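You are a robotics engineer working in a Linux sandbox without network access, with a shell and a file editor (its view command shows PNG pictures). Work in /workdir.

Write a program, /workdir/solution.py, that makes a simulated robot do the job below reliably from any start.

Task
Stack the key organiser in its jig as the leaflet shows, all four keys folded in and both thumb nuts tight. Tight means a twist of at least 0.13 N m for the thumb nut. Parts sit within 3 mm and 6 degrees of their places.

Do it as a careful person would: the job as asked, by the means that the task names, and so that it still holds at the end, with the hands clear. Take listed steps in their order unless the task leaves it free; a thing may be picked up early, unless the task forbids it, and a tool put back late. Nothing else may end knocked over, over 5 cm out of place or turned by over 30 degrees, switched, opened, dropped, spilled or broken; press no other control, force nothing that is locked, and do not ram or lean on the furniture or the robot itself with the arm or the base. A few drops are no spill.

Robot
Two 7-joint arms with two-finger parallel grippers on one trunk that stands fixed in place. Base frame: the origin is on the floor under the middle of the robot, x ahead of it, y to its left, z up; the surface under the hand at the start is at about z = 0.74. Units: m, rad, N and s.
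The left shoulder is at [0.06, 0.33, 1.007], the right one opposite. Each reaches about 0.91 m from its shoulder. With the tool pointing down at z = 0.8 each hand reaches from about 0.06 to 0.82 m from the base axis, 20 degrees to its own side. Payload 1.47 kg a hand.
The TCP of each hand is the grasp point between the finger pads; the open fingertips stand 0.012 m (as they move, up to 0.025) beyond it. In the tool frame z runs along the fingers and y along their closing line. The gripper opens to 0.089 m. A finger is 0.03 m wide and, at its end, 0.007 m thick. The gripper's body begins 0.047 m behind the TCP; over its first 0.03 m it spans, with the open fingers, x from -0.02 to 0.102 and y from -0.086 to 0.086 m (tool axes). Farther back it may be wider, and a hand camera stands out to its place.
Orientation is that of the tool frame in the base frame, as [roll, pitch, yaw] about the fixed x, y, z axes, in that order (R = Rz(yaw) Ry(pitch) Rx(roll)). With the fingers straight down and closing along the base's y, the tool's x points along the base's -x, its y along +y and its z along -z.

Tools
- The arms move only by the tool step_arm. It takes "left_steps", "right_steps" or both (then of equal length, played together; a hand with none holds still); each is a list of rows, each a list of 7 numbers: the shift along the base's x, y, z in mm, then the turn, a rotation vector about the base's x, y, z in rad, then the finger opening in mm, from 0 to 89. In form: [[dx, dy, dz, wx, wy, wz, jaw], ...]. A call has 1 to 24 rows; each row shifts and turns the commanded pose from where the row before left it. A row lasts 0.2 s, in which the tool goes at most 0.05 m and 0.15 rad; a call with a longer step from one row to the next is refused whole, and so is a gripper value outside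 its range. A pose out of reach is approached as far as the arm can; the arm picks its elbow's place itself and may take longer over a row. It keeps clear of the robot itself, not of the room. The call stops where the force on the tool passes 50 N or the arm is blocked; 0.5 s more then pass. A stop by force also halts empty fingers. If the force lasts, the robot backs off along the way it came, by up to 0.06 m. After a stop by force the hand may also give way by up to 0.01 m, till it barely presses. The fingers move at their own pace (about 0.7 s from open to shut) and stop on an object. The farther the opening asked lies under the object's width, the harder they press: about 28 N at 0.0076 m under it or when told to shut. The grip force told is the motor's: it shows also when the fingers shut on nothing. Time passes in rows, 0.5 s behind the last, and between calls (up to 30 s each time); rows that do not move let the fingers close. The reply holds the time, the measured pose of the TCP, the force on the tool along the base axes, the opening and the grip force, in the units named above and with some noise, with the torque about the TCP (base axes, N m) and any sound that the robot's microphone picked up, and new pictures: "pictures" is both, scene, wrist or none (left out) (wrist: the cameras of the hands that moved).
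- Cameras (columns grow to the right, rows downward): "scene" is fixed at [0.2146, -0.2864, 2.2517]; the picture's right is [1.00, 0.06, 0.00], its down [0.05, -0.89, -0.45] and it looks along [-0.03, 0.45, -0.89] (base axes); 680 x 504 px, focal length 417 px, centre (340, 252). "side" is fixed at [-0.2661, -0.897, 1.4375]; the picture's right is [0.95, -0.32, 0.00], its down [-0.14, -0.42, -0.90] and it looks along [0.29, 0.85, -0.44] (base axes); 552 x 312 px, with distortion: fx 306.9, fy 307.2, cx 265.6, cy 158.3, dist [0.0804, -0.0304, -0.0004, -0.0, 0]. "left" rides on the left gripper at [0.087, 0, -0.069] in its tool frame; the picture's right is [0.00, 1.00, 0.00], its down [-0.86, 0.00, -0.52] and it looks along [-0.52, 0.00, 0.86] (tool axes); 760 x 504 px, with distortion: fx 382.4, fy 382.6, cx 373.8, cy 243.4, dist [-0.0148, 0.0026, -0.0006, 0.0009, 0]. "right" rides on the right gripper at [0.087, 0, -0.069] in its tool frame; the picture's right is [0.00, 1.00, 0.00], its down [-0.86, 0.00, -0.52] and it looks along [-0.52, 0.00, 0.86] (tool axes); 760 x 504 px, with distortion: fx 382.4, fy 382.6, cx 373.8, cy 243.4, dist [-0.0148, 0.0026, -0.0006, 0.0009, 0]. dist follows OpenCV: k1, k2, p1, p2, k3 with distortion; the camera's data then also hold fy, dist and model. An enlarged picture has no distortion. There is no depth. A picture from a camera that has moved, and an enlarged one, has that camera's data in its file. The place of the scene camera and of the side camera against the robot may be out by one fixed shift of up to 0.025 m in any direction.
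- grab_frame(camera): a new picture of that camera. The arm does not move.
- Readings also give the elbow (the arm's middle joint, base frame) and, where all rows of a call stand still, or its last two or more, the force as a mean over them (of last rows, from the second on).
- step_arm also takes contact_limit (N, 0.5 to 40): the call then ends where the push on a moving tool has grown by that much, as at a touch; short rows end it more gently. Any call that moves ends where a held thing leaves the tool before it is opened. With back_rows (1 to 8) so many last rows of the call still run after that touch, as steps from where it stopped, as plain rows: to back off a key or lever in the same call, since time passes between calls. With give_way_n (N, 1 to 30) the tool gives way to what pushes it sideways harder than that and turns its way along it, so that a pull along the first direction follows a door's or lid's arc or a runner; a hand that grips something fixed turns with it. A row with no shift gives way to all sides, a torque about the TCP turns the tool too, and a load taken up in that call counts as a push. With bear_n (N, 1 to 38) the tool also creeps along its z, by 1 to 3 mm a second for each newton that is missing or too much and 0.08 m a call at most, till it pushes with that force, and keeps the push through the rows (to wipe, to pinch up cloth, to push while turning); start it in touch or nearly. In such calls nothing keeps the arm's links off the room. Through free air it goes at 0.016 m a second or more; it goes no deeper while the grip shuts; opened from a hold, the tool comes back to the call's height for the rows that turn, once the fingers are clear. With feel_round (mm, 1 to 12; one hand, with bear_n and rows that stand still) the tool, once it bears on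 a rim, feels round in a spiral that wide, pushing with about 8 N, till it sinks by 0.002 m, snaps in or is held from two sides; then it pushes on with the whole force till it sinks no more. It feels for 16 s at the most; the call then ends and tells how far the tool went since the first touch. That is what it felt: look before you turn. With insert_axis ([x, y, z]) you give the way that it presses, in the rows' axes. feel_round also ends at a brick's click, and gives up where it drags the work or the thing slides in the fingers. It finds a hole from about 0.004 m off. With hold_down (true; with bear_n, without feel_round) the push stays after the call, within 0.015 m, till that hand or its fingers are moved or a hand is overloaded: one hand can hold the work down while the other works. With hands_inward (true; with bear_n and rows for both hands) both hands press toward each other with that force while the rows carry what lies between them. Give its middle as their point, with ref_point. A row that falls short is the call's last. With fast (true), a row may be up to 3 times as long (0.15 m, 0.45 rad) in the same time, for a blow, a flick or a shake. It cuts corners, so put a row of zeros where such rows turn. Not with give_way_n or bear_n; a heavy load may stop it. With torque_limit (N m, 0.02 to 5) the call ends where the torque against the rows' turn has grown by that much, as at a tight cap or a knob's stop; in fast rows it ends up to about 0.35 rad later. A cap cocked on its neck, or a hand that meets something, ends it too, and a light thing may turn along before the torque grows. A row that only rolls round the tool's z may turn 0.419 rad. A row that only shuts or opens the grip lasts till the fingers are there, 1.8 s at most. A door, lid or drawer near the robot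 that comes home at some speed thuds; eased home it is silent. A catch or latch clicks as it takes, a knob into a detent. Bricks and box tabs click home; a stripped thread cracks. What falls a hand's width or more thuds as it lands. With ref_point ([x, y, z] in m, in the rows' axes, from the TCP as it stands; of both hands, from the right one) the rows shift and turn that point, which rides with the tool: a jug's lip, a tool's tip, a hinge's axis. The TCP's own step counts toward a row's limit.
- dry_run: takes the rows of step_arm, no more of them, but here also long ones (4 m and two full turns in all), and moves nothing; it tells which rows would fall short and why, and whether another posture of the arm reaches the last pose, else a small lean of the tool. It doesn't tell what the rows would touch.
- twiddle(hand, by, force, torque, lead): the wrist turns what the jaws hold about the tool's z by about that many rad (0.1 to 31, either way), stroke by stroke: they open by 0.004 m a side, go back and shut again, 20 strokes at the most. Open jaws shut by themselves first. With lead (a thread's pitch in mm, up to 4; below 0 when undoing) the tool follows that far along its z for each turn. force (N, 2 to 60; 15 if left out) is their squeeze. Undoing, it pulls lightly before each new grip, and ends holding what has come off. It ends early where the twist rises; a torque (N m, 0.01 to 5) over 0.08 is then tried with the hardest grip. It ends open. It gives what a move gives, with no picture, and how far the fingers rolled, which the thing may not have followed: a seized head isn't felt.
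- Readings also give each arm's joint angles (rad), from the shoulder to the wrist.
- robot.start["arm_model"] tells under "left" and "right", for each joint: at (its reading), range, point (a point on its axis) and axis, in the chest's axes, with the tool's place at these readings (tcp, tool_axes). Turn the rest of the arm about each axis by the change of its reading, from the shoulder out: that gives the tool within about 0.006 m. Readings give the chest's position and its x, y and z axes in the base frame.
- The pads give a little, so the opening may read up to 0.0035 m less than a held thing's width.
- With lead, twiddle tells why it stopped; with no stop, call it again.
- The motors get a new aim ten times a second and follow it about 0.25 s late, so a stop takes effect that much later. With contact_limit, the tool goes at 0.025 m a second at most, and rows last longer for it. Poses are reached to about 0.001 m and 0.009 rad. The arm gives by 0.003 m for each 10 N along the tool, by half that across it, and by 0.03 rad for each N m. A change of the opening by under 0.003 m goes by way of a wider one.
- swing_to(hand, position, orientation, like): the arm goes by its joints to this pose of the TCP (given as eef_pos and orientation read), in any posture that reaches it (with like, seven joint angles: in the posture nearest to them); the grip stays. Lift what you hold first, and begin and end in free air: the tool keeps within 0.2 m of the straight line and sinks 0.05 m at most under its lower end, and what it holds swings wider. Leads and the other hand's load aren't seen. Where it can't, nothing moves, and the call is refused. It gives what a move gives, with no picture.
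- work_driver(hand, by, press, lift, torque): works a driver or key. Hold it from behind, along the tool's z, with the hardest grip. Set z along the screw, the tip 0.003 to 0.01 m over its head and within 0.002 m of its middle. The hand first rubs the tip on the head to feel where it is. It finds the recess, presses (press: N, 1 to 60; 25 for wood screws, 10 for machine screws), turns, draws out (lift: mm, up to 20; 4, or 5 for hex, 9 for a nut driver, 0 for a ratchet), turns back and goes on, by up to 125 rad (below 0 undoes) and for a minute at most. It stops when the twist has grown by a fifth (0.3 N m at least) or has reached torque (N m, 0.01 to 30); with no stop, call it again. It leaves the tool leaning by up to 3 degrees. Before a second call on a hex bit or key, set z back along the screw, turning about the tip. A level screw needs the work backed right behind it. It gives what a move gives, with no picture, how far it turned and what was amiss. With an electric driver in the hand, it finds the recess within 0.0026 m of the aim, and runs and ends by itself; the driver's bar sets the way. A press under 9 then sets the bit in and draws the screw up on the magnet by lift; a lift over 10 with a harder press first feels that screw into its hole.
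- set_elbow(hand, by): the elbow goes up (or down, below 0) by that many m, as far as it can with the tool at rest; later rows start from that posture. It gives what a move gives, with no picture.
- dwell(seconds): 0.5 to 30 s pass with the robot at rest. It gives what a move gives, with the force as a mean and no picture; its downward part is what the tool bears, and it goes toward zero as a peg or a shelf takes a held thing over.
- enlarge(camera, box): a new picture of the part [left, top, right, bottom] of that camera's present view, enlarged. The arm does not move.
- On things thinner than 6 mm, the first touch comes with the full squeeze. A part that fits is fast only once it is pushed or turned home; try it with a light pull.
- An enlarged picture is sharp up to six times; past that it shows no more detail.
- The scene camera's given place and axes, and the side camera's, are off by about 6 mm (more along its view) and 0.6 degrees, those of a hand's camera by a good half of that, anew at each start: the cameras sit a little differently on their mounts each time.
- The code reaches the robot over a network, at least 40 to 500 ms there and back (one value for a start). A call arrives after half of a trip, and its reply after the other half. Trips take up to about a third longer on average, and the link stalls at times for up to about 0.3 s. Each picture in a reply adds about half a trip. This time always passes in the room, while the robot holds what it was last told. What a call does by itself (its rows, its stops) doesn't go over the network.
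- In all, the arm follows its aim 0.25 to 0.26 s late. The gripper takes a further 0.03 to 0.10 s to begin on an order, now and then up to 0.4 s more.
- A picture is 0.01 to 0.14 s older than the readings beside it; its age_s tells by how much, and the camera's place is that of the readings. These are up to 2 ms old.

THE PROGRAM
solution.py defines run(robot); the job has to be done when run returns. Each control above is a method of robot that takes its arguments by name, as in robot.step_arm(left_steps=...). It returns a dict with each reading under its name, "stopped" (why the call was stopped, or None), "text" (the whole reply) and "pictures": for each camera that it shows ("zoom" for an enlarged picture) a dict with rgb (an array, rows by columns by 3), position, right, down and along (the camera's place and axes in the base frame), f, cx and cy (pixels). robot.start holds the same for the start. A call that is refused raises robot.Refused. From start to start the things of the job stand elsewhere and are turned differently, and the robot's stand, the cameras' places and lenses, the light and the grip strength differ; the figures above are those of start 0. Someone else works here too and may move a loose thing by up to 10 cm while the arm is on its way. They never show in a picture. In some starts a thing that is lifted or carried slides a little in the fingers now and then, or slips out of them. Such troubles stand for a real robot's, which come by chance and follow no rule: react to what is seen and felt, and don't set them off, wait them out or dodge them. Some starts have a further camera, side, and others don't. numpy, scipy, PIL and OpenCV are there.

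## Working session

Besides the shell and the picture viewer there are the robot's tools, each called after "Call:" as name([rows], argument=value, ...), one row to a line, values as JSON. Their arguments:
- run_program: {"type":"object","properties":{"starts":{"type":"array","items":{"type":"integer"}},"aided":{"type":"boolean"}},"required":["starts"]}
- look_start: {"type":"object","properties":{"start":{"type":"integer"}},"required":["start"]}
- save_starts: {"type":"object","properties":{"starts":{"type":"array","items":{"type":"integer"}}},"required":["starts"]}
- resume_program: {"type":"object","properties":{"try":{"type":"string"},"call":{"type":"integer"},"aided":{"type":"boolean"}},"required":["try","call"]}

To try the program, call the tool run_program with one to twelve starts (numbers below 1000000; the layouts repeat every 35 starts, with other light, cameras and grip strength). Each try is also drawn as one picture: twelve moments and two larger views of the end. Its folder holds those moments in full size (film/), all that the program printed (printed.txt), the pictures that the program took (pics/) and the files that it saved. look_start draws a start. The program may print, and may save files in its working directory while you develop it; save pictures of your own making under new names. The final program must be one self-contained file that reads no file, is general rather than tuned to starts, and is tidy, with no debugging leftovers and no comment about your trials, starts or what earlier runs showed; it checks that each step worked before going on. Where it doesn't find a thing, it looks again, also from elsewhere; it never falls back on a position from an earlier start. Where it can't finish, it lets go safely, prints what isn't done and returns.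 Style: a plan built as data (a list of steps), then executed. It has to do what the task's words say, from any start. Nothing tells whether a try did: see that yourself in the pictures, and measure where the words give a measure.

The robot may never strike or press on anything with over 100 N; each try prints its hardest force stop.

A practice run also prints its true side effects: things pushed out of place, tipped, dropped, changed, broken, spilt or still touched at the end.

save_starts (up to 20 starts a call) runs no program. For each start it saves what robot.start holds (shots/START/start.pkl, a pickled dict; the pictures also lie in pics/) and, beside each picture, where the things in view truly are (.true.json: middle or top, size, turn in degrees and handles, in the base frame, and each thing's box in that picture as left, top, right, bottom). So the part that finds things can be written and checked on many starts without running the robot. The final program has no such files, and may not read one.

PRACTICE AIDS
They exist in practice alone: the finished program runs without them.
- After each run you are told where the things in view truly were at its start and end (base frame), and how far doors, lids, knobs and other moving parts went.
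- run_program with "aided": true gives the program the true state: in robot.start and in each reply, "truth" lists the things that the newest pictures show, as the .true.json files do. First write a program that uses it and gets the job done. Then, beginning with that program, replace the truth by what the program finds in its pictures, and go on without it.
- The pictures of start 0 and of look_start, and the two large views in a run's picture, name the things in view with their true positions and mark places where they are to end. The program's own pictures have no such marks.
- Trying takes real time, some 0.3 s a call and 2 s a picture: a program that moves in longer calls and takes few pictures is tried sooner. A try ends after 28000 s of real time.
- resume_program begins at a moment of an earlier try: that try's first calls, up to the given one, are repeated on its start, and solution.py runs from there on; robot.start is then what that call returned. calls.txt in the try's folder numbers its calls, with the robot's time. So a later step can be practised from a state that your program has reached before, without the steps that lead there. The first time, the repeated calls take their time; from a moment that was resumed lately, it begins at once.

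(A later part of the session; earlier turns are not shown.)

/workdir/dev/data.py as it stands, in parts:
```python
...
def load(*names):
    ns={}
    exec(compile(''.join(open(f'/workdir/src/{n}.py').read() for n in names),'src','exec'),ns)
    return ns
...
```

```bash
cd /workdir && cat src/e_bench.py src/c_hand.py; diff src/e_bench.py dev/src_v7/e_bench.py
```

```text
# ---------------------------------------------------------------- the bench

XS, YS = np.arange(-480.0, 420.0), np.arange(-300.0, 300.0)     # the mapped area, in the jig's frame
GEAR_HEIGHT = 170.0                                             # what is allowed for other people's things
PLAIN = 0.66                                                    # the certainty of a part that is plainly seen


@dataclass(eq=False)
class Part:
    kind: Kind
    pose: np.ndarray
    seat: np.ndarray = None                 # its place in the stack, once it is there
    laid_down: bool = False                 # whether it has been put on the table to be taken afresh
    inverted: bool = False                  # a nut's thread bites one way up only, and its two faces look alike

    def outline(self):
        return carry(self.pose, self.kind.edges[:, 0])

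    def tipping(self):
        """How far a nut is to be tipped over to fall from its side on its face, or from its wrong face on its side."""
        return 48 * DEG if self.kind is LYING_NUT else 75 * DEG * self.inverted


def hand_shape(width, gap):
    """Points under the fingers, as they shut from gap to width, and under the gripper, its camera and the wrist."""
    def patch(xs, ys, z, step):
        x, y = (np.linspace(low, high, int((high - low) / step) + 2) for low, high in (xs, ys))
        return np.array([(a, side * b, z) for a in x for b in y for side in (1, -1)])

    half = gap / 2
    fingers = [patch((-15, 15), (width / 2, half + 7), 0, 3), patch((-15, 15), (half + 8, half + 14), -12, 5),
               patch((-8, 8), (half + 15, half + 30), -50, 6)]
    body = [patch((-8, 8), (0, 54 + gap / 3), -64, 12), patch((-28, 28), (0, 52), -66, 14),
            patch((40, 108), (0, 14), -88, 14), patch((-58, -30), (0, 25), -102, 14), patch((-40, 40), (0, 54), -140, 20),
            patch((-100, 100), (0, 60), -270, 40)]
    return np.vstack(fingers), np.vstack(body)


class Relief:
    """How high things stand on the table, millimetre by millimetre."""

    def __init__(self, jig, ground, solids):
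        self.to_grid = shift(-XS[0], -YS[0], TABLE) @ inverse(jig)
        self.heights = ground.copy()
        for solid in solids:
            points = carry(self.to_grid, solid)
            mask = np.zeros(ground.shape, np.uint8)
            cv2.fillConvexPoly(mask, cv2.convexHull(points[:, 1::-1].round().astype(np.int32)), 1)
            self.heights = np.maximum(self.heights, mask * points[:, 2].max())
        self.close = ndimage.maximum_filter(self.heights, 3)
        self.wide = ndimage.maximum_filter(self.heights, 21) + 6

    def depths(self, heights, poses, points):
        """How deep in the relief each point lies at each pose."""
        x, y, z = np.moveaxis(carry(self.to_grid @ poses, points), -1, 0)
        rows, columns = (np.clip(at.round().astype(int), 0, size - 1) for at, size in zip((x, y), heights.shape))
        return heights[rows, columns] - z

    def lift(self, poses, fingers):
        """How far each pose has to rise till the fingers are clear."""
        return self.depths(self.close, poses, fingers).max(axis=-1)

    def headroom(self, poses, shape):
        """The height at which each pose is well clear of things."""
        return poses[:, 2, 3] + self.depths(self.wide, poses, shape).max(axis=-1)

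    def crowding(self, poses, body):
        """A cost for coming near to things with the gripper's body."""
        near, inside = ((self.depths(heights, poses, body) > 0).sum(axis=-1) for heights in (self.wide, self.close))
        return 2 * np.sqrt(near) + 20 * np.sqrt(inside)


class Bench:
    """What is known to stand on the table. The jig's x runs to the left along the posts, its y to the robot."""

    def __init__(self, jig):
        self.jig = jig
        self.loose, self.stacked = [], []
        self.phantoms = []                  # parts that a close look did not find
        self.top_side = np.zeros(3)         # where the top of a nut points that is half turned over
        self.ground = np.full((len(XS), len(YS)), TABLE)
        self.bare = self.on_table = np.ones(self.ground.shape, bool)
        self.first_views = []
        self.light = False                  # where something else than dark gear has been seen

    def map_ground(self, views):
        """Finds the bare table, the wooden boards, the leaflet and dark gear that stands about."""
        grid = level_grid(self.jig, XS[1::2], YS[1::2], BOARD)
        hsv, seen = map(np.array, zip(*[view.colours(grid) for view in views]))
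        looks = seen.sum(axis=0)
        bare = (seen & (hsv[..., 1] < 0.17) & (hsv[..., 2] > 0.5)).sum(axis=0) > 0.5 * looks
        wood = (seen * woodiness(hsv, 12)).sum(axis=0) > 0.4 * looks
        wood[np.ix_(abs(XS[1::2]) < 92, abs(YS[1::2]) < 36)] = False
        wood = ndimage.binary_opening(ndimage.binary_fill_holes(ndimage.binary_closing(wood, iterations=2)), np.ones((15, 15)))
        self.light |= (seen & ((hsv[..., 2] > 0.72) | (hsv[..., 1] * hsv[..., 2] > 0.2))).any(axis=0)
        gear = ~self.light & (looks > 0)
        front = np.flatnonzero(bare[abs(XS[1::2]) < 150].mean(axis=0) > 0.5).max(initial=0)
        gear[:, front:] = gear[abs(XS[1::2]) < 110] = False
        gear = ndimage.binary_opening(ndimage.binary_fill_holes(gear), np.ones((15, 15)))
        heights = np.select([gear, wood], [TABLE + GEAR_HEIGHT, BOARD], TABLE)
        self.ground, self.bare = (np.kron(coarse, np.ones((2, 2))) for coarse in (heights, bare))
        self.on_table = np.tile(YS < YS[2 * front], (len(XS), 1))
        x, y, _ = np.moveaxis(level_grid(inverse(spot_leaflet(views, self.jig)) @ self.jig, XS, YS, TABLE), -1, 0)
        slope = np.minimum((5 - y) * np.tan(LEAFLET_SLOPE), LEAFLET_LENGTH * np.sin(LEAFLET_SLOPE) + 5)
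        self.ground = np.maximum(self.ground, TABLE + slope * (abs(x) < LEAFLET_WIDTH / 2 + 1))

    def find_parts(self, views, wanted):
        """Looks for the kinds of part in the list, each as often as it is listed; what is out of sight is kept."""
        grid = level_grid(self.jig, np.arange(XS[0], XS[-1], 1.5), np.arange(-220, 260, 1.5), RIB)
        kinds = [kind for kind in KINDS if postures(kind)[0] in wanted]
        sightings = [(sure, Part(kind, pose)) for kind in kinds if kind not in ON_EDGE for sure, pose in sight(views, kind, grid)]
        for part in self.loose:
            sure = certainty(views, part.kind, part.pose)
            sightings.append((0.6 if sure is None else sure + 0.02, part))
        self.adopt(sightings, wanted, PLAIN)
        for kind in kinds:
            if kind in ON_EDGE and self.first_views and self.lacks(kind, wanted):
                sightings += self.sight_on_edge(views, kind, grid)
        self.adopt(sightings, wanted, 0.36)
        self.first_views = self.first_views or views

    def sight_on_edge(self, views, kind, grid):
        """Sightings of a fallen part. Many a thin thing looks like one, so only what is new counts."""
        free = self.on_table & (ndimage.maximum_filter(self.ground, 35) <= BOARD)
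        found = [(sure, certainty(self.first_views, kind, pose), pose)
                 for sure, pose in sight(views, kind, grid, free[self.cells(grid)])]
        return [(sure - max(before - 0.15, 0.05), Part(kind, pose)) for sure, before, pose in found if before is not None]

    def adopt(self, sightings, wanted, least):
        """Takes the best sightings for the loose parts."""
        self.loose = []
        for sure, part in sorted(sightings, key=lambda sighting: -sighting[0] * self.trust(sighting[1])):
            if sure > least and self.lacks(part.kind, wanted) and self.has_room(part, sure):
                self.loose.append(part)

    def lacks(self, kind, wanted):
        return sum(other.name == kind.name for other in wanted) > len(self.named(kind))

    def cells(self, points):
        """Where points lie in the maps."""
        x, y, _ = np.moveaxis(carry(inverse(self.jig), points), -1, 0)
        return tuple(np.clip(at - axis[0], 0, len(axis) - 1).round().astype(int) for at, axis in ((x, XS), (y, YS)))

    def trust(self, part):
        """Less for a sighting that is far from the jig or off the table, or where a close look has found nothing."""
        letdowns = sum(other.kind.name == part.kind.name and distance(other.pose, part.pose) < 12 for other in self.phantoms)
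        letdowns += not self.on_table[self.cells([place_of(part.pose)])].any()
        return 0.5 ** letdowns * (1 - 0.25 * ramp(distance(part.pose, self.jig), 280, 420))

    def on_jig(self, part):
        x, y, _ = place_of(inverse(self.jig) @ part.pose)
        return abs(x) < 100 and abs(y) < 35 and part.pose[2, 3] > BOARD

    def named(self, kind):
        return [part for part in self.loose if part.kind.name == kind.name]

    def has_room(self, part, sure):
        """Whether a part could be there: not inside another thing, and not in the air unless over the jig."""
        ground = self.ground[self.cells(carry(level(part.pose), spots(10, 0)))].max()
        if ground > RIB + 15 or part.pose[2, 3] > RIB + 8 and not self.on_jig(part):
            return False
        middle = place_of(part.pose) + [0, 0, part.kind.height / 2]
        for other in self.loose + self.stacked:
            x, y, z = carry(inverse(other.pose), [middle])[0]
            along = 0 if sure > PLAIN else np.clip(x, other.kind.extent[0] + 9, other.kind.extent[1] - 9)
            if np.hypot(x - along, y) < 10 and (other in self.loose or other.kind is NUT or z < other.kind.height):
                return False
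        return True

    def relief(self, *without):
        solids = [carry(self.jig, JIG_EDGES[:, 0])]
        solids += [carry(self.jig, spots(3, POST_TOP - TABLE, [x])) for x in (POST_SPAN, -POST_SPAN)]
        solids += [part.outline() for part in self.loose + self.stacked if part not in without]
        return Relief(self.jig, self.ground, solids)

    def free_spot(self, part):
        """A pose on the bare table before the jig with room for a part and the fingers beside it."""
        free = self.bare * (self.relief(part).close <= TABLE)
        low, high = part.kind.extent
        room = ndimage.uniform_filter(free, (int(high - low + 45), 70))
        merit = room - 1e-4 * np.hypot(XS[:, None], 3 * (YS - 85)) - ((abs(XS[:, None]) > 200) | (abs(YS - 100) > 50))
        row, column = np.unravel_index(merit.argmax(), merit.shape)
        return self.jig @ shift(XS[row], YS[column]), (low + high) / 2


# ---------------------------------------------------------------- hands

TIP = 24.7                                  # fingertips beyond the TCP
TO_TCP = shift(z=-TIP)
DOWN = np.diag([-1.0, 1.0, -1.0, 1.0])
ARM_LENGTH, WRIST_OFFSET, WRIST_TO_TIP = 648.5, 76.0, 271.5
STILL = 2                                   # rows that let an arm come to rest


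def hand_pose(place, yaw, lean=(0.0, 0.0)):
    """Fingertips at a place, pointing down, with the wrist tipped towards lean."""
    return shift(*place) @ turn(-lean[1], lean[0]) @ turn(z=yaw) @ DOWN


def yaw_and_lean(pose):
    up = -pose[:3, 2]
    lean = up[:2] / np.sinc(np.arccos(np.clip(up[2], -1, 1)) / np.pi)
    return heading(turn(lean[1], -lean[0]) @ pose @ DOWN), lean


class Hand:
    """One arm. Its pose is that of the point between the fingertips."""

    def __init__(self, robot, side):
        self.robot, self.side = robot, side
        self.sign = 1 if side == "left" else -1
        self.shoulder = np.array([60.0, 330.0 * self.sign, 1007.0])
        self.rest = hand_pose((480, 560 * self.sign, 990), np.pi)
        self.read(robot.start)
        self.aim, self.jaw, self.lens = self.pose, 89.0, Lens()

    def read(self, reply):
        self.reply = reply
        tcp = shift(*1000 * np.array(reply[self.side + "_eef_pos"]))
        tcp[:3, :3] = Rotation.from_euler("xyz", reply[self.side + "_orientation"]).as_matrix()
        self.pose = tcp @ shift(z=TIP)
        self.gap = 1000 * reply[self.side + "_finger_gap"]
        joints = reply[self.side + "_joint angles"]
        self.twist = abs(joints[0] + self.sign * self.bearing(self.pose))   # how far the shoulder faces away from the hand
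        self.roll = joints[6] + np.pi

    def spare_reach(self, pose):
        """How much farther the arm could stretch at this pose."""
        axis = pose[..., :3, 2]
        arm = place_of(pose) - WRIST_TO_TIP * axis - self.shoulder
        along = np.sum(arm * axis, axis=-1)
        across = np.sqrt(np.maximum(np.sum(arm * arm, axis=-1) - along ** 2, 0))
        return ARM_LENGTH - np.hypot(across - WRIST_OFFSET, along)

    def bearing(self, pose):
        offset = place_of(pose) - self.shoulder
        return np.arctan2(offset[..., 1], offset[..., 0])

    def roll_at(self, pose):
        """The last joint's angle at this pose; its stops lie near zero and a full turn."""
        yaw = np.arctan2(-pose[..., 0, 1] - pose[..., 1, 0], pose[..., 1, 1] - pose[..., 0, 0])
        return self.sign * (yaw - self.bearing(pose)) % (2 * np.pi)

    def within_reach(self, poses, spare):
        """The poses tipped towards the shoulder as far as the reach needs, and by what angle."""
        bearing = self.bearing(poses)
        axis = np.stack([np.sin(bearing), -np.cos(bearing), 0 * bearing], axis=-1)
        tipped, angle = poses.copy(), np.zeros(np.shape(bearing))
        for _ in range(4):
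            angle = np.clip(angle + (spare - self.spare_reach(tipped)) / WRIST_TO_TIP, 0, 40 * DEG)
            tipped[..., :3, :3] = Rotation.from_rotvec(axis * angle[..., None]).as_matrix() @ poses[..., :3, :3]
        return tipped, angle

    def line(self, start, end, stride, roll=None):
        """Poses from start to end, with the wrist turning the way that its stops allow."""
        first = self.roll_at(start)
        if roll is not None:
            first = roll + wrap(first - roll)
        spin = self.sign * (self.roll_at(end) - first) + wrap(self.bearing(end) - self.bearing(start))
        (yaw, lean), (_, end_lean) = yaw_and_lean(start), yaw_and_lean(end)
        if distance(start, end) < 60 and np.linalg.norm(turn_between(start, end)) < 0.2 and abs(spin) < np.pi:
            spin = wrap(spin)
        angle = abs(spin) + np.linalg.norm(end_lean - lean)
        count = int(max(distance(start, end) / stride, angle / 0.14)) + 1
        return [hand_pose(place_of(start) * (1 - t) + place_of(end) * t, yaw + spin * t,
                          lean * (1 - t) + end_lean * t) for t in np.arange(1, count + 1) / count]

    def follow(self, path, **options):
        """Runs through the poses. Returns why the arm stopped, if it did."""
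        for first in range(0, len(path), 24):
            tcps = [pose @ TO_TCP for pose in [self.aim] + path[first:first + 24]]
            rows = [[*map(float, place_of(b) - place_of(a)), *map(float, turn_between(a, b)), float(self.jaw)]
                    for a, b in zip(tcps, tcps[1:])]
            self.read(self.robot.step_arm(**{self.side + "_steps": rows}, **options))
            if self.reply["stopped"]:
                self.aim = self.pose
                return self.reply["stopped"]
            self.aim = path[first:first + 24][-1]
        return None

    def move(self, *targets, stride=40.0, **options):
        """Goes through free air by way of the targets, pausing at one that comes twice, and comes to rest."""
        path, start, roll = [], self.aim, self.roll
        for target in targets:
            path += self.line(start, target, stride, roll)
            start, roll = target, None
        return self.follow(path + [start] * STILL, **options) or self.settle()

    def settle(self):
        """Waits till a lagging arm is at rest, and learns from where it is what it takes its aim to be."""
        before = self.aim
        for _ in range(6):
            if distance(before, self.pose) < 1.5 and np.linalg.norm(turn_between(before, self.pose)) < 0.015:
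                break
            before = self.pose
            self.follow([self.aim] * 2 * STILL)
        error = place_of(self.pose) - place_of(self.aim)
        astray = np.linalg.norm(error) > 3 or np.linalg.norm(turn_between(self.aim, self.pose)) > 0.03
        self.aim = self.pose if astray else shift(*error / 2) @ self.aim

    def unwind(self):
        """Swings the elbow back on top; a twisted arm runs into the stop of its first joint."""
        tcp = self.aim @ TO_TCP
        posture = [-self.sign * float(self.bearing(tcp)), 0, 0, 2, 0, 1, float(self.roll_at(self.aim)) - np.pi]
        with contextlib.suppress(self.robot.Refused):
            self.read(self.robot.swing_to(hand=self.side, position=(place_of(tcp) / 1000).tolist(), like=posture,
                                          orientation=Rotation.from_matrix(tcp[:3, :3]).as_euler("xyz").tolist()))
            self.settle()

    def home_in(self, target):
        """Corrects the aim till the hand stands right over or at the target."""
        for _ in range(6):
            error, twist = (target - self.pose)[:2, 3], turn_between(self.pose, target)[2]
            if np.hypot(np.linalg.norm(error), POST_SPAN * twist) < 0.55:
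                break
            place = place_of(self.aim)
            self.follow([shift(*0.7 * error) @ shift(*place) @ turn(z=0.7 * twist) @ shift(*-place) @ self.aim] * STILL)

    def lower(self, height, limit=3.0):
        """Goes gently straight down to a height. Returns whether it touched something on the way."""
        for _ in range(3):
            start, drop = self.aim, self.pose[2, 3] - height
            if drop < 0.5:
                break
            if self.follow(self.line(start, raised(start, -drop), 2.0), contact_limit=limit):
                self.aim = raised(start, self.pose[2, 3] - start[2, 3])
                return True
        return False

    def feel(self, radius, force):
        """Feels for the hole with what the hand holds. Returns how far it sank."""
        before = self.pose[2, 3]
        self.follow([self.aim] * 2, bear_n=force, feel_round=radius, insert_axis=[0, 0, -1])
        self.aim = self.pose
        return before - self.pose[2, 3]

    def set_jaw(self, opening):
        self.jaw = opening
        self.follow([self.aim])

    def release(self, opening):
        """Takes the push off what it holds, and lets go."""
        push = self.reply[self.side + "_wrist_force"][2]
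        if push > 2:
            self.follow([raised(self.aim, min(0.3 * push, 2.5))])
        self.set_jaw(opening)

    def look(self):
        self.follow([self.aim], pictures="wrist")
        return View(self.reply["pictures"][self.side], self.pose, self.gap, self.lens)


25c25
<     """Points under the fingers, as they shut from gap to width, and under the gripper, its camera and the wrist."""
---
>     """Points under the fingers, as they shut from gap to width, and under the gripper and its camera."""
34,35c34
<             patch((40, 108), (0, 14), -88, 14), patch((-58, -30), (0, 25), -102, 14), patch((-40, 40), (0, 54), -140, 20),
<             patch((-100, 100), (0, 60), -270, 40)]
---
>             patch((40, 108), (0, 14), -88, 14), patch((-58, -30), (0, 25), -102, 14), patch((-40, 40), (0, 54), -140, 20)]
70c69
<         return 2 * np.sqrt(near) + 20 * np.sqrt(inside)
---
>         return 2 * np.sqrt(near) + 5 * np.sqrt(inside)
```

```bash
cd /workdir && cat src/a_geometry.py; cat dev/t_reg.py dev/t_l26.py dev/t_far.py dev/build.py dev/x_drops.py dev/x_fakescrew.py dev/x_held.py dev/resume.py
```

```text
"""Stacks the key organiser in its jig, finding the jig and the parts with the hand cameras.

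The job is the list PLAN at the end of this file. Lengths are in mm, poses are 4 x 4 frames.
"""
import contextlib
import itertools
from dataclasses import dataclass, field

import cv2
import numpy as np
from scipy import ndimage
from scipy.optimize import least_squares
from scipy.spatial.transform import Rotation

DEG = np.pi / 180


# ---------------------------------------------------------------- geometry

def shift(x=0.0, y=0.0, z=0.0):
    pose = np.eye(4)
    pose[:3, 3] = x, y, z
    return pose


def turn(x=0.0, y=0.0, z=0.0):
    pose = np.eye(4)
    pose[:3, :3] = cv2.Rodrigues(np.array([x, y, z], float))[0]
    return pose


def inverse(pose):
    return np.linalg.inv(pose)


def carry(pose, points):
    """Points given in a frame (or in a stack of frames), in that frame's parent."""
    return np.asarray(points) @ np.swapaxes(pose[..., :3, :3], -1, -2) + pose[..., None, :3, 3]


def place_of(pose):
    return pose[..., :3, 3]


def heading(pose):
    return np.arctan2(pose[..., 1, 0], pose[..., 0, 0])


def slant(pose):
    return np.arccos(np.clip(abs(pose[..., 2, 2]), 0, 1))


def wrap(angle):
    return (angle + np.pi) % (2 * np.pi) - np.pi


def turn_between(first, second):
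    return Rotation.from_matrix(second[:3, :3] @ first[:3, :3].T).as_rotvec()


def distance(first, second):
    return np.linalg.norm(place_of(first) - place_of(second), axis=-1)


def level(pose):
    return shift(*place_of(pose)) @ turn(z=heading(pose))


def raised(pose, height):
    return shift(z=height) @ pose


from t_far import *
import re
old={}; exec(compile(''.join(open(f).read() for f in sorted(glob.glob('/workdir/dev/src_v7/*.py'))),'old','exec'),old)
runs={}
for d in sorted(glob.glob('/workdir/runs/*/log.pkl')):
    r=d.split('/')[-2]; n=int(r.split('start')[1])
    if int(r[:3]) in (16,22,24,25,28,33,35): runs[n%35]=r
OH=[old['Hand'](FakeRobot,s) for s in ('left','right')]
for L in sorted(runs)[int(sys.argv[1])::2]:
    try: b=scene(runs[L])
    except Exception as e: print(L,runs[L],'skip',repr(e)[:60]); continue
    ob=old['Bench'](b.jig); ob.ground,ob.bare,ob.on_table=b.ground,b.bare,b.on_table
    ob.loose=[old['Part'](old['KINDS'][KINDS.index(p.kind)],p.pose) for p in b.loose]
    out=[]
    for st in PLAN:
        if st.action is not Job.stack: continue
        k,post,z=st.arguments; seat=b.jig@shift(post,0,z-TABLE)@turn(z=np.pi*(post>0))
        idx=[i for i,p in enumerate(b.loose) if p.kind.name==k.name]
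        if not idx: out.append(f'no {k.name}'); continue
        for i in idx:
            if k is SPACER:
                bar=[p for p in b.loose if p.kind is TOP_BAR]
                if bar: b.loose[i].pose=ob.loose[i].pose=shift(*place_of(b.loose[i].pose))@turn(z=heading(bar[0].pose))
        g,i=min(((plan_grip(b,h,b.loose[i],seat,[]),i) for h in HANDS for i in idx),key=lambda t:t[0].cost)
        o=min((old['plan_grip'](ob,h,ob.loose[i],seat,[]) for h in OH),key=lambda g:g.cost)
        if g.direct!=o.direct or g.risk>12 or distance(g.pose,o.pose)>2.5 or np.linalg.norm(turn_between(g.pose,o.pose))>0.1: out.append(f'\n    {k.name}: {show(o)}\n      -> {show(g)}')
        p=b.loose.pop(i); p.pose=seat; b.stacked.append(p); p=ob.loose.pop(i); p.pose=seat; ob.stacked.append(p)
    print(L,runs[L],*out,flush=True)
from t_far import *
def crowd(r,pose,body):
    dn,di=r.depths(r.wide,pose[None],body)[0],r.depths(r.close,pose[None],body)[0]
    import collections
    return 'near',dict(collections.Counter(body[dn>0,2].tolist())),'inside',dict(collections.Counter(body[di>0,2].tolist()))
for run,xys in (('035_start236',((880,-191),(885,-190),(883,-186))),('035_start223',((798,-204),)),('035_start238',((657,-252),)),('035_start218',((797,-87),))):
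  b=scene(run); b.loose=[]
  for xy in xys:
    p=Part(NUT,shift(*xy,740)); g=best(b,p); r=b.relief(p); print(run,xy,show(g),crowd(r,g.pose,hand_shape(18,27)[1]))
    if g.cost>30:
        press,way=plan_drag(b,g.hand,p,[]); y,l=yaw_and_lean(press); f,body=hand_shape(0,0)
        print('   press',place_of(press),f'yaw {y/DEG:.0f} lean',l/DEG,'lift',r.lift(press[None],f),crowd(r,press,body),'to',place_of(way[-1]@p.pose),'spare',g.hand.spare_reach(press))
        p.pose=way[-1]@p.pose; g=best(b,p); print('   then',show(g),crowd(r,g.pose,hand_shape(18,27)[1]))
from rp import *
import sys
def scene(run):
    f=f'/tmp/scene_{run}.pkl'
    if os.path.exists(f):
        d=pickle.load(open(f,'rb')); b=Bench(d['jig']); b.ground,b.bare,b.on_table=d['g']; b.loose=[Part(KINDS[k],p) for k,p in d['loose']]; return b
    L=pickle.load(open(f'/workdir/runs/{run}/log.pkl','rb'))
    lens={l['side']:Lens(l['mount'],l['grey']) for l in L}
    V=[View(dict(l['pic'],rgb=cv2.imread(f'/workdir/runs/{run}/'+l['file'])[...,::-1]),l['pose'],l['gap'],lens[l['side']]) for l in L[:14] if l['tag']=='look_from' and l['jig'] is not None and l['pose'][2,3]>900][:4]
    b=Bench(L[-1]['jig']); b.map_ground(V); b.find_parts(V,ALL)
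    pickle.dump(dict(jig=b.jig,g=(b.ground,b.bare,b.on_table),loose=[(KINDS.index(p.kind),p.pose) for p in b.loose]),open(f,'wb')); return b
HANDS=[Hand(FakeRobot,s) for s in ('left','right')]
def seat_of(b,kind):
    z={NUT:NUTS,TOP_BAR:BAR,SPACER:SPACERS}.get(kind,UPPER_KEYS); post=0 if kind is TOP_BAR else RIGHT
    return b.jig@shift(post,0,z-TABLE)
def best(b,part): return min((plan_grip(b,h,part,seat_of(b,part.kind),[]) for h in HANDS),key=lambda g:g.cost)
def show(g):
    held=inverse(g.pose)@g.part.pose
    return f'{g.hand.side[0]} c{g.cost:.1f} r{getattr(g,"risk",0):.0f} {"direct" if g.direct else "VIA"} slant{slant(g.pose)/DEG:.0f} side{np.arcsin(g.pose[2,1])/DEG:.1f} pitch{np.arcsin(g.pose[2,0])/DEG:.0f} held{place_of(held)} z{g.pose[2,3]:.1f} spare{g.hand.spare_reach(g.pose):.0f}'
if __name__=='__main__':
    b=scene('035_start236'); b.loose=[p for p in b.loose if p.kind is NUT and p.pose[0,3]>800]
    for xy in ((880,-191),(885,-190),(883,-186)):
        p=b.loose[0]; p.pose=shift(*xy,740); t=time.time(); g=best(b,p); print(xy,show(g),round(time.time()-t,1))
        f,body=hand_shape(18,27); r=b.relief(p); print('   crowd',r.crowding(g.pose[None],body),'lift',r.lift(g.pose[None],f), 'yaw',heading(g.pose)/DEG)
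    cv2.imwrite('/workdir/dev/v0.png',hmap(b.relief().heights))
    b=scene('035_start218'); b.loose=[p for p in b.loose if p.kind is NUT]
    for xyz,h in (((752.7,-79,748),-96),((770.7,-87.4,740),89),((791,-107,740),89),((795,-38,740),93)):
        p=Part(TOP_BAR,shift(*xyz)@turn(z=h*DEG)); print(xyz,show(best(b,p)))
    cv2.imwrite('/workdir/dev/v1.png',hmap(b.relief().heights))
    mont(['/workdir/dev/v0.png','/workdir/dev/v1.png'],2,w=900,h=600)
"""build.py [dev] [extra-file]: writes solution.py"""
import glob,sys
s=''.join(open(f).read() for f in sorted(glob.glob('/workdir/src/*.py')))
if 'dev' in sys.argv[1:2]:
    s+=open('/workdir/dev/tail.py').read()
    for f in sys.argv[2:]: s+=open(f).read() if f.endswith('.py') else f+'\n'
compile(s,'solution','exec'); open('/workdir/solution.py','w').write(s); print(len(s.splitlines()),'lines')

import random
_DROP = dict(rng=None, seen=set())
_bring0, _held0, _follow0 = Job.bring, Job.see_held, Hand.follow
def _rng(job):
    if _DROP['rng'] is None: _DROP['rng'] = random.Random(int(1e3 * abs(job.bench.jig[:2, 3].sum()) + 1e4 * job.hands[0].lens.mount[0, 3]))
    return _DROP['rng']
def _bring(self, hand, target):
    n = len(self.wanted)
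    if n not in _DROP['seen']:
        _DROP['seen'].add(n); u = _rng(self).random()
        if u < 0.42:
            def cut(path, **o):
                del hand.follow
                k = max(2, int(len(path) * _rng(self).uniform(0.25, 0.98)))
                if k > 22: hand.follow(path[:k - 22]); path, k = path[k - 22:], 22
                tcps = [p @ TO_TCP for p in [hand.aim] + path[:k]]
                rows = [[*map(float, place_of(b) - place_of(a)), *map(float, turn_between(a, b)), 0.0] for a, b in zip(tcps, tcps[1:])]
                hand.jaw = rows[-1][6] = rows[-2][6] = hand.gap + 6
                hand.read(hand.robot.step_arm(**{hand.side + '_steps': rows})); hand.aim = hand.pose
                print(f'  TEST DROP {self.grip.part.kind.name} at {place_of(inverse(self.bench.jig) @ hand.pose)}', flush=True)
                return 'test drop'
            hand.follow = cut
        elif u < 0.55: _DROP['hover'] = True
    return _bring0(self, hand, target)
def _held(self, grip):
    _held0(self, grip)
    if _DROP.pop('hover', False):
        grip.hand.set_jaw(grip.hand.gap + 6); print(f'  TEST DROP at hover {grip.part.kind.name}', flush=True); raise Mishap('test drop')
Job.bring, Job.see_held = _bring, _held
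_survey0 = Job.survey
def _survey(self):
    if _t() > 1700: print('TEST TIMEOUT'); raise SystemExit
    r = _survey0(self)
    T = {}
    for l in LOG[-4:]:
        for t in l['truth'] or []:
            if any(k in t['name'] for k in ('key', 'nut', 'spacer', 'top bar')): T[t['name'], tuple(np.round(np.array(t['centre']) * 200))] = t
    if self.surveys > 1: print('  TRUE', ' '.join(f"{t['name'].split()[-1][:3]}{np.round(np.array(t['centre']) * 1000).astype(int)}t{t['tilt']}" for t in T.values() if t['tilt'] > 3 or t['centre'][2] < 0.7555), flush=True)
    return r
Job.survey = _survey
for s in PLAN:
    if s.action is _survey0: s.action = _survey

def _fake_screw(self, nut, torque):
    hand = self.busy[0]
    if hand.pose[2, 3] < 900: hand.look()
    T = min((t for t in hand.reply['truth'] if t['name'] == 'thumb nut'), key=lambda t: np.linalg.norm(1000 * np.array(t['centre']) - place_of(nut.pose)))
    off = 1000 * np.array(T['centre']) - place_of(nut.pose)
    print('  FAKE screw', off, T['tilt'])
    if np.linalg.norm(off[:2]) > 3 or off[2] > 11: raise Mishap('fake screw: no nut on the post')
    nut.inverted = T['tilt'] > 150
    return not nut.inverted
Job.screw = _fake_screw
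_read2 = Hand.read; _LAST = {}
def read2(self, reply):
    _read2(self, reply)
    job = DEV.get('job'); g = job and job.grip
    if not g or g.hand is not self or g.held is None: return
    k = g.part.kind; word = k.name.split()[-1] if k not in KEYS else k.name
    est = self.pose @ g.held @ shift((15.7 if k in KEYS else 0), 0, k.height / 2)
    ts = [t for t in reply.get('truth') or [] if word in t['name'] and 'bottom' not in t['name']]
    if not ts: return
    t = min(ts, key=lambda t: np.linalg.norm(np.array(t['centre']) * 1000 - place_of(est)))
    d = np.array(t['centre']) * 1000 - place_of(est); cur = np.r_[d, t['tilt'] / 3]
    if k is NUT or np.abs(cur - _LAST.get(id(g), np.zeros(4))).max() > 1.5:
        _LAST[id(g)] = cur
        print(f"    {reply['clock']:.0f} HELD {k.name} true-est {d} inhand {self.pose[:3,:3].T @ d} tilt {t['tilt']} z {est[2,3]:.1f} gap {self.gap:.1f} F{reply[self.side + '_wrist_force']} in {sys._getframe(2).f_code.co_name}", flush=True)
Hand.read = read2
"resume.py run:clock:first:last[,..] [extra code]: builds a dev solution that takes the plan up at step first"
import sys,pickle,subprocess
C={}
for spec in sys.argv[1].split(','):
    run,t,a,b=spec.split(':')
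    L=pickle.load(open(f'/workdir/runs/{run}/log.pkl','rb')); lens={l['side']:(l['mount'].tolist(),l['grey'].tolist()) for l in L if l['grey'] is not None}
    C[float(t)]=(lens,L[-1]['jig'].tolist(),int(a),int(b))
code=f'''
def run(robot):
    C = {C}; lens, jig, a, b = C[min(C, key=lambda t: abs(t - robot.start['clock']))]
    job = Job(robot, [s.arguments[0] for s in PLAN[a:] if s.action is Job.stack])
    for h in job.hands:
        if h.side in lens: m, g = lens[h.side]; h.lens = Lens(np.array(m), np.array(g))
        h.jaw = min(max(h.gap, 27), 89)
    job.bench = Bench(np.array(jig))
    job.bench.stacked = [Part(s.arguments[0], job.seat(*s.arguments[1:]), job.seat(*s.arguments[1:])) for s in PLAN[:a] if s.action is Job.stack]
    job.busy = sorted(job.hands, key=lambda h: h.pose[2, 3])[:1]
    job.recover(); job.survey()
    PREP(job)
    for step in PLAN[a:b]:
        if not carry_out(job, step): print('FAILED', step.text); break
    job.withdraw()
def PREP(job): pass
'''
subprocess.run(['python3','/workdir/dev/build.py','dev',code]+sys.argv[2:])
```

```bash
cd /workdir/dev && sed -i 's/return 2 \* np.sqrt(near) + 20 \* np.sqrt(inside)/return 2 * np.sqrt(near) + 60 * np.sqrt(inside)/' ../src/e_bench.py && python3 t_l26.py; (python3 t_reg.py 0 > /tmp/r0.txt 2>&1 & python3 t_reg.py 1 > /tmp/r1.txt 2>&1; wait); cat /tmp/r0.txt /tmp/r1.txt; nproc
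```

```text
035_start236 (880, -191) r c118.8 r112 direct slant26 side0.0 pitch26 held[-24.6  -0.   58.2] z803.1 spare9 ('near', {}, 'inside', {})
   press [ 891.2 -189.1  759.8] yaw -170 lean [-40.4  -6.8] lift [-9.8] ('near', {}, 'inside', {}) to [ 855.8 -205.   740. ] spare 33.96473346838275
   then r c7.6 r2 direct slant21 side0.0 pitch21 held[-5.4  0.   3.7] z745.4 spare7 ('near', {}, 'inside', {})
035_start236 (885, -190) r c119.4 r111 direct slant28 side0.0 pitch28 held[-28.8  -0.   62.2] z808.4 spare9 ('near', {}, 'inside', {})
   press [ 895.8 -188.2  760.3] yaw -170 lean [-42.6  -7.2] lift [-5.1] ('near', {}, 'inside', {}) to [ 860.8 -204.   740. ] spare 33.695120931343695
   then r c8.3 r3 direct slant22 side0.0 pitch22 held[-5.6 -0.   3.9] z745.7 spare6 ('near', {}, 'inside', {})
035_start236 (883, -186) r c119.3 r110 direct slant27 side0.0 pitch27 held[-36.4  -0.   78. ] z826.0 spare9 ('near', {}, 'inside', {})
   press [ 893.9 -184.1  760.2] yaw -170 lean [-42.   -7.3] lift [-6.6] ('near', {}, 'inside', {}) to [ 858.8 -200.   740. ] spare 33.77457857272759
   then r c8.0 r2 direct slant22 side0.0 pitch22 held[-5.6 -0.   3.8] z745.6 spare6 ('near', {}, 'inside', {})
035_start223 (798, -204) r c14.5 r8 direct slant18 side1.0 pitch-18 held[-2.  -0.1  6. ] z745.1 spare6 ('near', {-66.0: 1, -102.0: 1}, 'inside', {})
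035_start238 (657, -252) r c4.9 r2 direct slant12 side0.0 pitch-12 held[-3.2  0.   3.9] z743.1 spare152 ('near', {}, 'inside', {})
035_start218 (797, -87) r c3.5 r2 direct slant13 side0.0 pitch13 held[-0.7 -0.   3.2] z743.3 spare6 ('near', {}, 'inside', {})
1 025_start141
3 025_start143
6 025_start146 
    thumb nut: l c3.5 r0 direct slant9 side0.0 pitch9 held[-1.1  0.   6.8] z746.9 spare102
      -> l c6.7 r4 direct slant15 side0.0 pitch15 held[-1.6  0.   6. ] z746.2 spare115
8 035_start218
10 028_start150
12 024_start117
14 035_start224
16 024_start121 
    thumb nut: r c6.0 r0 direct slant21 side0.0 pitch21 held[-1.9  0.   5. ] z745.4 spare8
      -> r c7.8 r2 direct slant22 side-0.0 pitch22 held[-5.5  0.   3.8] z745.5 spare6
18 028_start158
20 033_start195
22 024_start127
24 033_start199
26 035_start236 
    thumb nut: r c39.9 r0 direct slant28 side0.5 pitch28 held[-0.3 -0.1  8.1] z747.3 spare7
      -> r c118.7 r112 direct slant26 side0.0 pitch26 held[-24.6  -0.   58.3] z803.1 spare9
28 035_start238
30 033_start205
32 033_start207
34 033_start209
2 025_start142
4 025_start144
7 033_start182
9 028_start149
11 033_start186
13 035_start223 
    thumb nut: r c11.7 r0 direct slant18 side1.1 pitch-18 held[ 1.6 -0.1  4.9] z745.1 spare6
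      -> r c14.1 r8 direct slant18 side0.9 pitch-18 held[-2.  -0.1  6. ] z745.1 spare6
15 028_start155
17 028_start157 
    top bar: r c5.1 r0 direct slant12 side0.6 pitch-12 held[-4.8  0.  -3.8] z751.3 spare6
      -> r c4.9 r1 direct slant12 side0.9 pitch-12 held[-8.6  0.1 -2.9] z751.4 spare6
19 035_start229
21 033_start196
23 025_start163
25 033_start200
27 033_start202 
    thumb nut: r c3.5 r0 direct slant15 side0.0 pitch15 held[-1.   0.   3.8] z743.9 spare9
      -> r c5.0 r1 direct slant15 side0.0 pitch15 held[-4.7 -0.   2.8] z743.9 spare6
29 033_start204
31 025_start171
33 033_start208
2
```

```bash
cd /workdir && cat dev/tail.py && python3 - <<'E'
import glob,json,pickle,numpy as np
for d in sorted(glob.glob('/workdir/shots/*'),key=lambda s:int(s.split('/')[-1])):
    n=int(d.split('/')[-1])
    fs=glob.glob(d+'/pics/*scene*.true.json')
    if not fs: continue
    T=json.load(open(fs[0]))
    T=T if isinstance(T,list) else T.get('things',T)
    j=[t for t in T if 'jig' in t['name']]
    print(n,n%35,[np.round(t.get('centre',t.get('top')),3).tolist() for t in j],end=' | ')
E
```

```text
# ======== dev logging
import pickle, sys
np.set_printoptions(suppress=True, linewidth=200, precision=1)
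LOG = []; DEV = {}
def _t(): return max(h.reply['clock'] for h in DEV['job'].hands)
def _rel(p): return inverse(DEV['job'].bench.jig) @ p
_look = Hand.look
def look(self):
    v = _look(self); job = DEV['job']; f = sys._getframe(1); tag = f.f_code.co_name
    pic = dict(self.reply['pictures'][self.side]); name = f's{len(LOG):02d}_{tag}.png'
    cv2.imwrite(name, np.asarray(pic.pop('rgb'))[..., ::-1])
    loc = f.f_locals; part = loc.get('part') or (loc['grip'].part if 'grip' in loc else None)
    kind = loc.get('kind') or (part.kind if part else None)
    exp = loc['seat'] if tag in ('on_post', 'already_on') else self.pose @ loc['grip'].held if tag == 'see_held' else part.pose if part else None
    LOG.append(dict(tag=tag, side=self.side, pose=self.pose, pic=pic, file=name, gap=self.gap, truth=self.reply.get('truth'), t=self.reply['clock'],
                    mount=self.lens.mount.copy(), grey=self.lens.grey, jig=job.bench.jig if job.bench else None, kind=kind and ('lying' if kind is LYING_NUT else kind.name), expect=exp))
    pickle.dump(LOG, open('log.pkl', 'wb')); return v
Hand.look = look
def _wrap(cls, name, show):
    old = getattr(cls, name)
    def new(self, *a, **k):
        r = old(self, *a, **k); s = show(self, r, *a, **k)
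        if s: print(f'  {_t():.0f} {name} {s}', flush=True)
        return r
    setattr(cls, name, new)
def _pose(p): return f'{place_of(p)} h{heading(p)/DEG:.0f} s{slant(p)/DEG:.0f}'
def _grip(g): return f'{g.hand.side[0]} {g.part.kind.name} c{g.cost:.1f} r{getattr(g,"risk",0):.0f} {"direct" if g.direct else "VIA"} slant{slant(g.pose)/DEG:.0f} held{place_of(g.held)} gap{g.hand.gap:.1f} roll{g.hand.roll_at(g.pose)/DEG:.0f} tw{g.hand.twist:.1f}'
_init = Job.__init__
def init(self, *a): _init(self, *a); DEV['job'] = self
Job.__init__ = init
_wrap(Job, 'pick', lambda s, r, g: _grip(g))
_wrap(Job, 'approach', lambda s, r, *a: None if r.direct and r.cost < 4 else f'c{r.cost:.1f} {_pose(r.part.pose)}')
_wrap(Job, 'see_held', lambda s, r, g: _pose(g.held))
_wrap(Job, 'insert', lambda s, r, g, seat: f'{r} {place_of(inverse(seat) @ g.hand.pose @ g.held)} F{g.hand.reply[g.hand.side + "_wrist_force"]}')
_wrap(Hand, 'unwind', lambda s, r: f'{s.side[0]} twist {s.twist:.2f} err {distance(s.pose, s.aim):.1f}')
_wrap(Hand, 'feel', lambda s, r, *a: f'{r:.1f}')
_wrap(Job, 'on_post', lambda s, r, h, k, seat: _pose(inverse(seat) @ r))
_wrap(Job, 'set_down', lambda s, r, g: _pose(g.part.pose))
_wrap(Job, 'screw', lambda s, r, n, t: f'{r} torque {t}')
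_wrap(Job, 'straddle', lambda s, r, p, h: f'{r.side[0]} {place_of(inverse(p.pose) @ r.pose)} s{slant(r.pose)/DEG:.1f}')
_wrap(Job, 'jog', lambda s, r, h, z: f'{h.pose[2,3]-z:.1f}')
_wrap(Job, 'swing_back', lambda s, r, k, a: f'{k.kind.name} {a/DEG:.1f}')
_swung = find_swung
def find_swung(view, kind, seat):
    p = _swung(view, kind, seat); print(f'  swung {kind.name} {wrap(heading(p)-heading(seat))/DEG:.1f} agree {agreement([view], kind.edges, p):.2f}'); return p
_wrap(Job, 'find_jig', lambda s, r: _pose(s.bench.jig))
_wrap(Bench, 'find_parts', lambda s, r, *a: _pose(s.jig) + ' | ' + ' '.join(f'{"LY" if p.kind is LYING_NUT else p.kind.name[:3]}{place_of(p.pose).round().astype(int)}' for p in s.loose))
_wrap(Hand, 'home_in', lambda s, r, t: None if np.linalg.norm((t - s.pose)[:2, 3]) < 0.6 else f'{(t - s.pose)[:2, 3]}')
_read = Hand.read; _YAW = {}
def read(self, reply):
    _read(self, reply); ch = []
    if 'fingers rolled' in reply: print(f"  {reply['clock']:.0f} twiddle {reply['fingers rolled']} {reply['stopped'] or ''} s{slant(self.pose)/DEG:.1f}", flush=True)
    for t in reply.get('truth') or []:
        if 'key' in t['name'] and 0.7595 < t['centre'][2] < 0.772:
            y = abs(t['yaw'])
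            if abs(_YAW.get(t['name'], 90) - y) > 1.5 and 'job' in DEV and not (DEV['job'].grip and DEV['job'].grip.part.kind.name == t['name']): _YAW[t['name']] = y; ch.append(f"{t['name'][:3]}{y:.0f}")
    if ch: print(f"  {reply['clock']:.0f} YAW", *ch)
Hand.read = read
_wrap(Job, 'drag', lambda s, r, h, p: f'{h.side[0]} {p.kind.name} from {_pose(p.pose)}')
0 0 [] | 1 1 [] | 2 2 [] | 3 3 [] | 4 4 [] | 5 5 [] | 6 6 [] | 7 7 [] | 8 8 [] | 9 9 [] | 10 10 [] | 11 11 [] | 12 12 [] | 13 13 [] | 14 14 [] | 15 15 [] | 16 16 [] | 17 17 [] | 18 18 [] | 19 19 [] | 20 20 [] | 21 21 [] | 22 22 [] | 23 23 [] | 24 24 [] | 25 25 [] | 26 26 [] | 27 27 [] | 28 28 [] | 29 29 [] | 30 30 [] | 31 31 [] | 32 32 [] | 33 33 [] | 34 34 [] | 
```

```bash
cd /workdir && python3 - <<'E'
import glob,json,pickle,numpy as np
for d in sorted(glob.glob('/workdir/shots/*'),key=lambda s:int(s.split('/')[-1])):
    n=int(d.split('/')[-1])
    fs=glob.glob(d+'/pics/*scene*.true.json')
    T=json.load(open(fs[0]))
    T=T if isinstance(T,list) else T.get('things',T)
    if n==0: print([t['name'] for t in T])
    j=[t for t in T if 'bottom' in t['name'] or 'organiser' in t['name']]
    print(n,[np.round(t.get('centre',t.get('top')),2).tolist()[:2] for t in j],end=' | ')
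E
grep -n "insert_axis\|bear_n" src/*.py; grep -h "drag" runs/02[6-9]*/printed.txt runs/03*/printed.txt | head -30
```

```text
['red key', 'blue key', 'yellow key', 'green key', 'white spacer', 'white spacer', 'orange top bar', 'thumb nut', 'thumb nut', 'ribbed beech board', 'camera', 'bottom bar', 'ribbed beech board', 'microphone']
0 [[0.68, 0.06]] | 1 [[0.68, -0.04]] | 2 [[0.68, 0.12]] | 3 [[0.68, 0.12]] | 4 [[0.68, 0.06]] | 5 [[0.68, -0.04]] | 6 [] | 7 [[0.68, -0.04]] | 8 [[0.73, 0.02]] | 9 [[0.68, 0.06]] | 10 [[0.68, 0.02]] | 11 [[0.68, -0.04]] | 12 [[0.73, 0.12]] | 13 [[0.68, 0.06]] | 14 [[0.68, -0.04]] | 15 [[0.68, 0.16]] | 16 [[0.73, 0.12]] | 17 [[0.68, 0.12]] | 18 [[0.68, 0.02]] | 19 [[0.68, -0.04]] | 20 [] | 21 [[0.68, 0.06]] | 22 [] | 23 [[0.68, -0.04]] | 24 [[0.68, -0.04]] | 25 [[0.68, 0.02]] | 26 [] | 27 [] | 28 [[0.68, 0.06]] | 29 [[0.68, -0.04]] | 30 [[0.68, 0.06]] | 31 [] | 32 [] | 33 [[0.68, 0.06]] | 34 [[0.68, 0.16]] | src/c_hand.py:148:        self.follow([self.aim] * 2, bear_n=force, feel_round=radius, insert_axis=[0, 0, -1])
src/g_job.py:193:        push = {"contact_limit": 12} if part.kind in ON_EDGE else {"bear_n": 4}
  555 drag l top bar from [720.9  71.3 740. ] h-93 s0
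  634 drag l top bar from [732.7  50.4 740. ] h-94 s0
  709 drag l top bar from [734.9  73.3 740. ] h-93 s0
  781 drag l top bar from [736.1  97.9 740. ] h-93 s0
  858 drag l top bar from [736.7 121.2 740. ] h-93 s0
  238 drag l red key from [621.9 258.5 748. ] h-87 s0
  440 drag l blue key from [707.2  37.8 756. ] h119 s0
  532 drag r blue key from [771.9  17.6 740. ] h87 s0
  988 drag l green key from [664.9 141.4 756. ] h5 s0
  1202 drag l top bar from [721.8  20.8 749. ] h110 s17
  1284 drag l top bar from [738.8  30.5 740. ] h103 s0
  1490 drag r thumb nut from [699.4  40.2 755. ] h-175 s9
  674 drag l spacer from [754.8  13.9 740. ] h90 s0
  1477 drag r top bar from [729.4 -48.3 746.3] h-104 s21
  1568 drag r top bar from [739.1 -25.3 740. ] h-111 s0
  747 drag l top bar from [648.8  79.9 750.5] h131 s18
  830 drag l top bar from [642.7  78.4 752.1] h140 s18
  634 drag r spacer from [663.3 -82.8 748. ] h96 s0
  720 drag r spacer from [650.7 -85.1 740. ] h98 s0
  806 drag r spacer from [644.2 -82.9 740. ] h100 s0
  397 drag r red key from [684.6   8.8 760.9] h-94 s0
  491 drag r red key from [685.6  12.4 760.9] h-94 s0
  582 drag r red key from [684.7   7.  756. ] h-94 s0
  378 drag r spacer from [508.7 -33.1 740. ] h171 s0
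  594 drag r top bar from [752.7 -79.  748. ] h-96 s0
  692 drag r top bar from [770.7 -87.4 740. ] h89 s0
  779 drag r top bar from [ 791.5 -107.   740. ] h89 s0
  872 drag r top bar from [769.6 -91.8 740. ] h91 s0
  979 drag r top bar from [789.3 -74.1 740. ] h91 s0
  1070 drag r top bar from [773.2 -91.9 740. ] h91 s0
```

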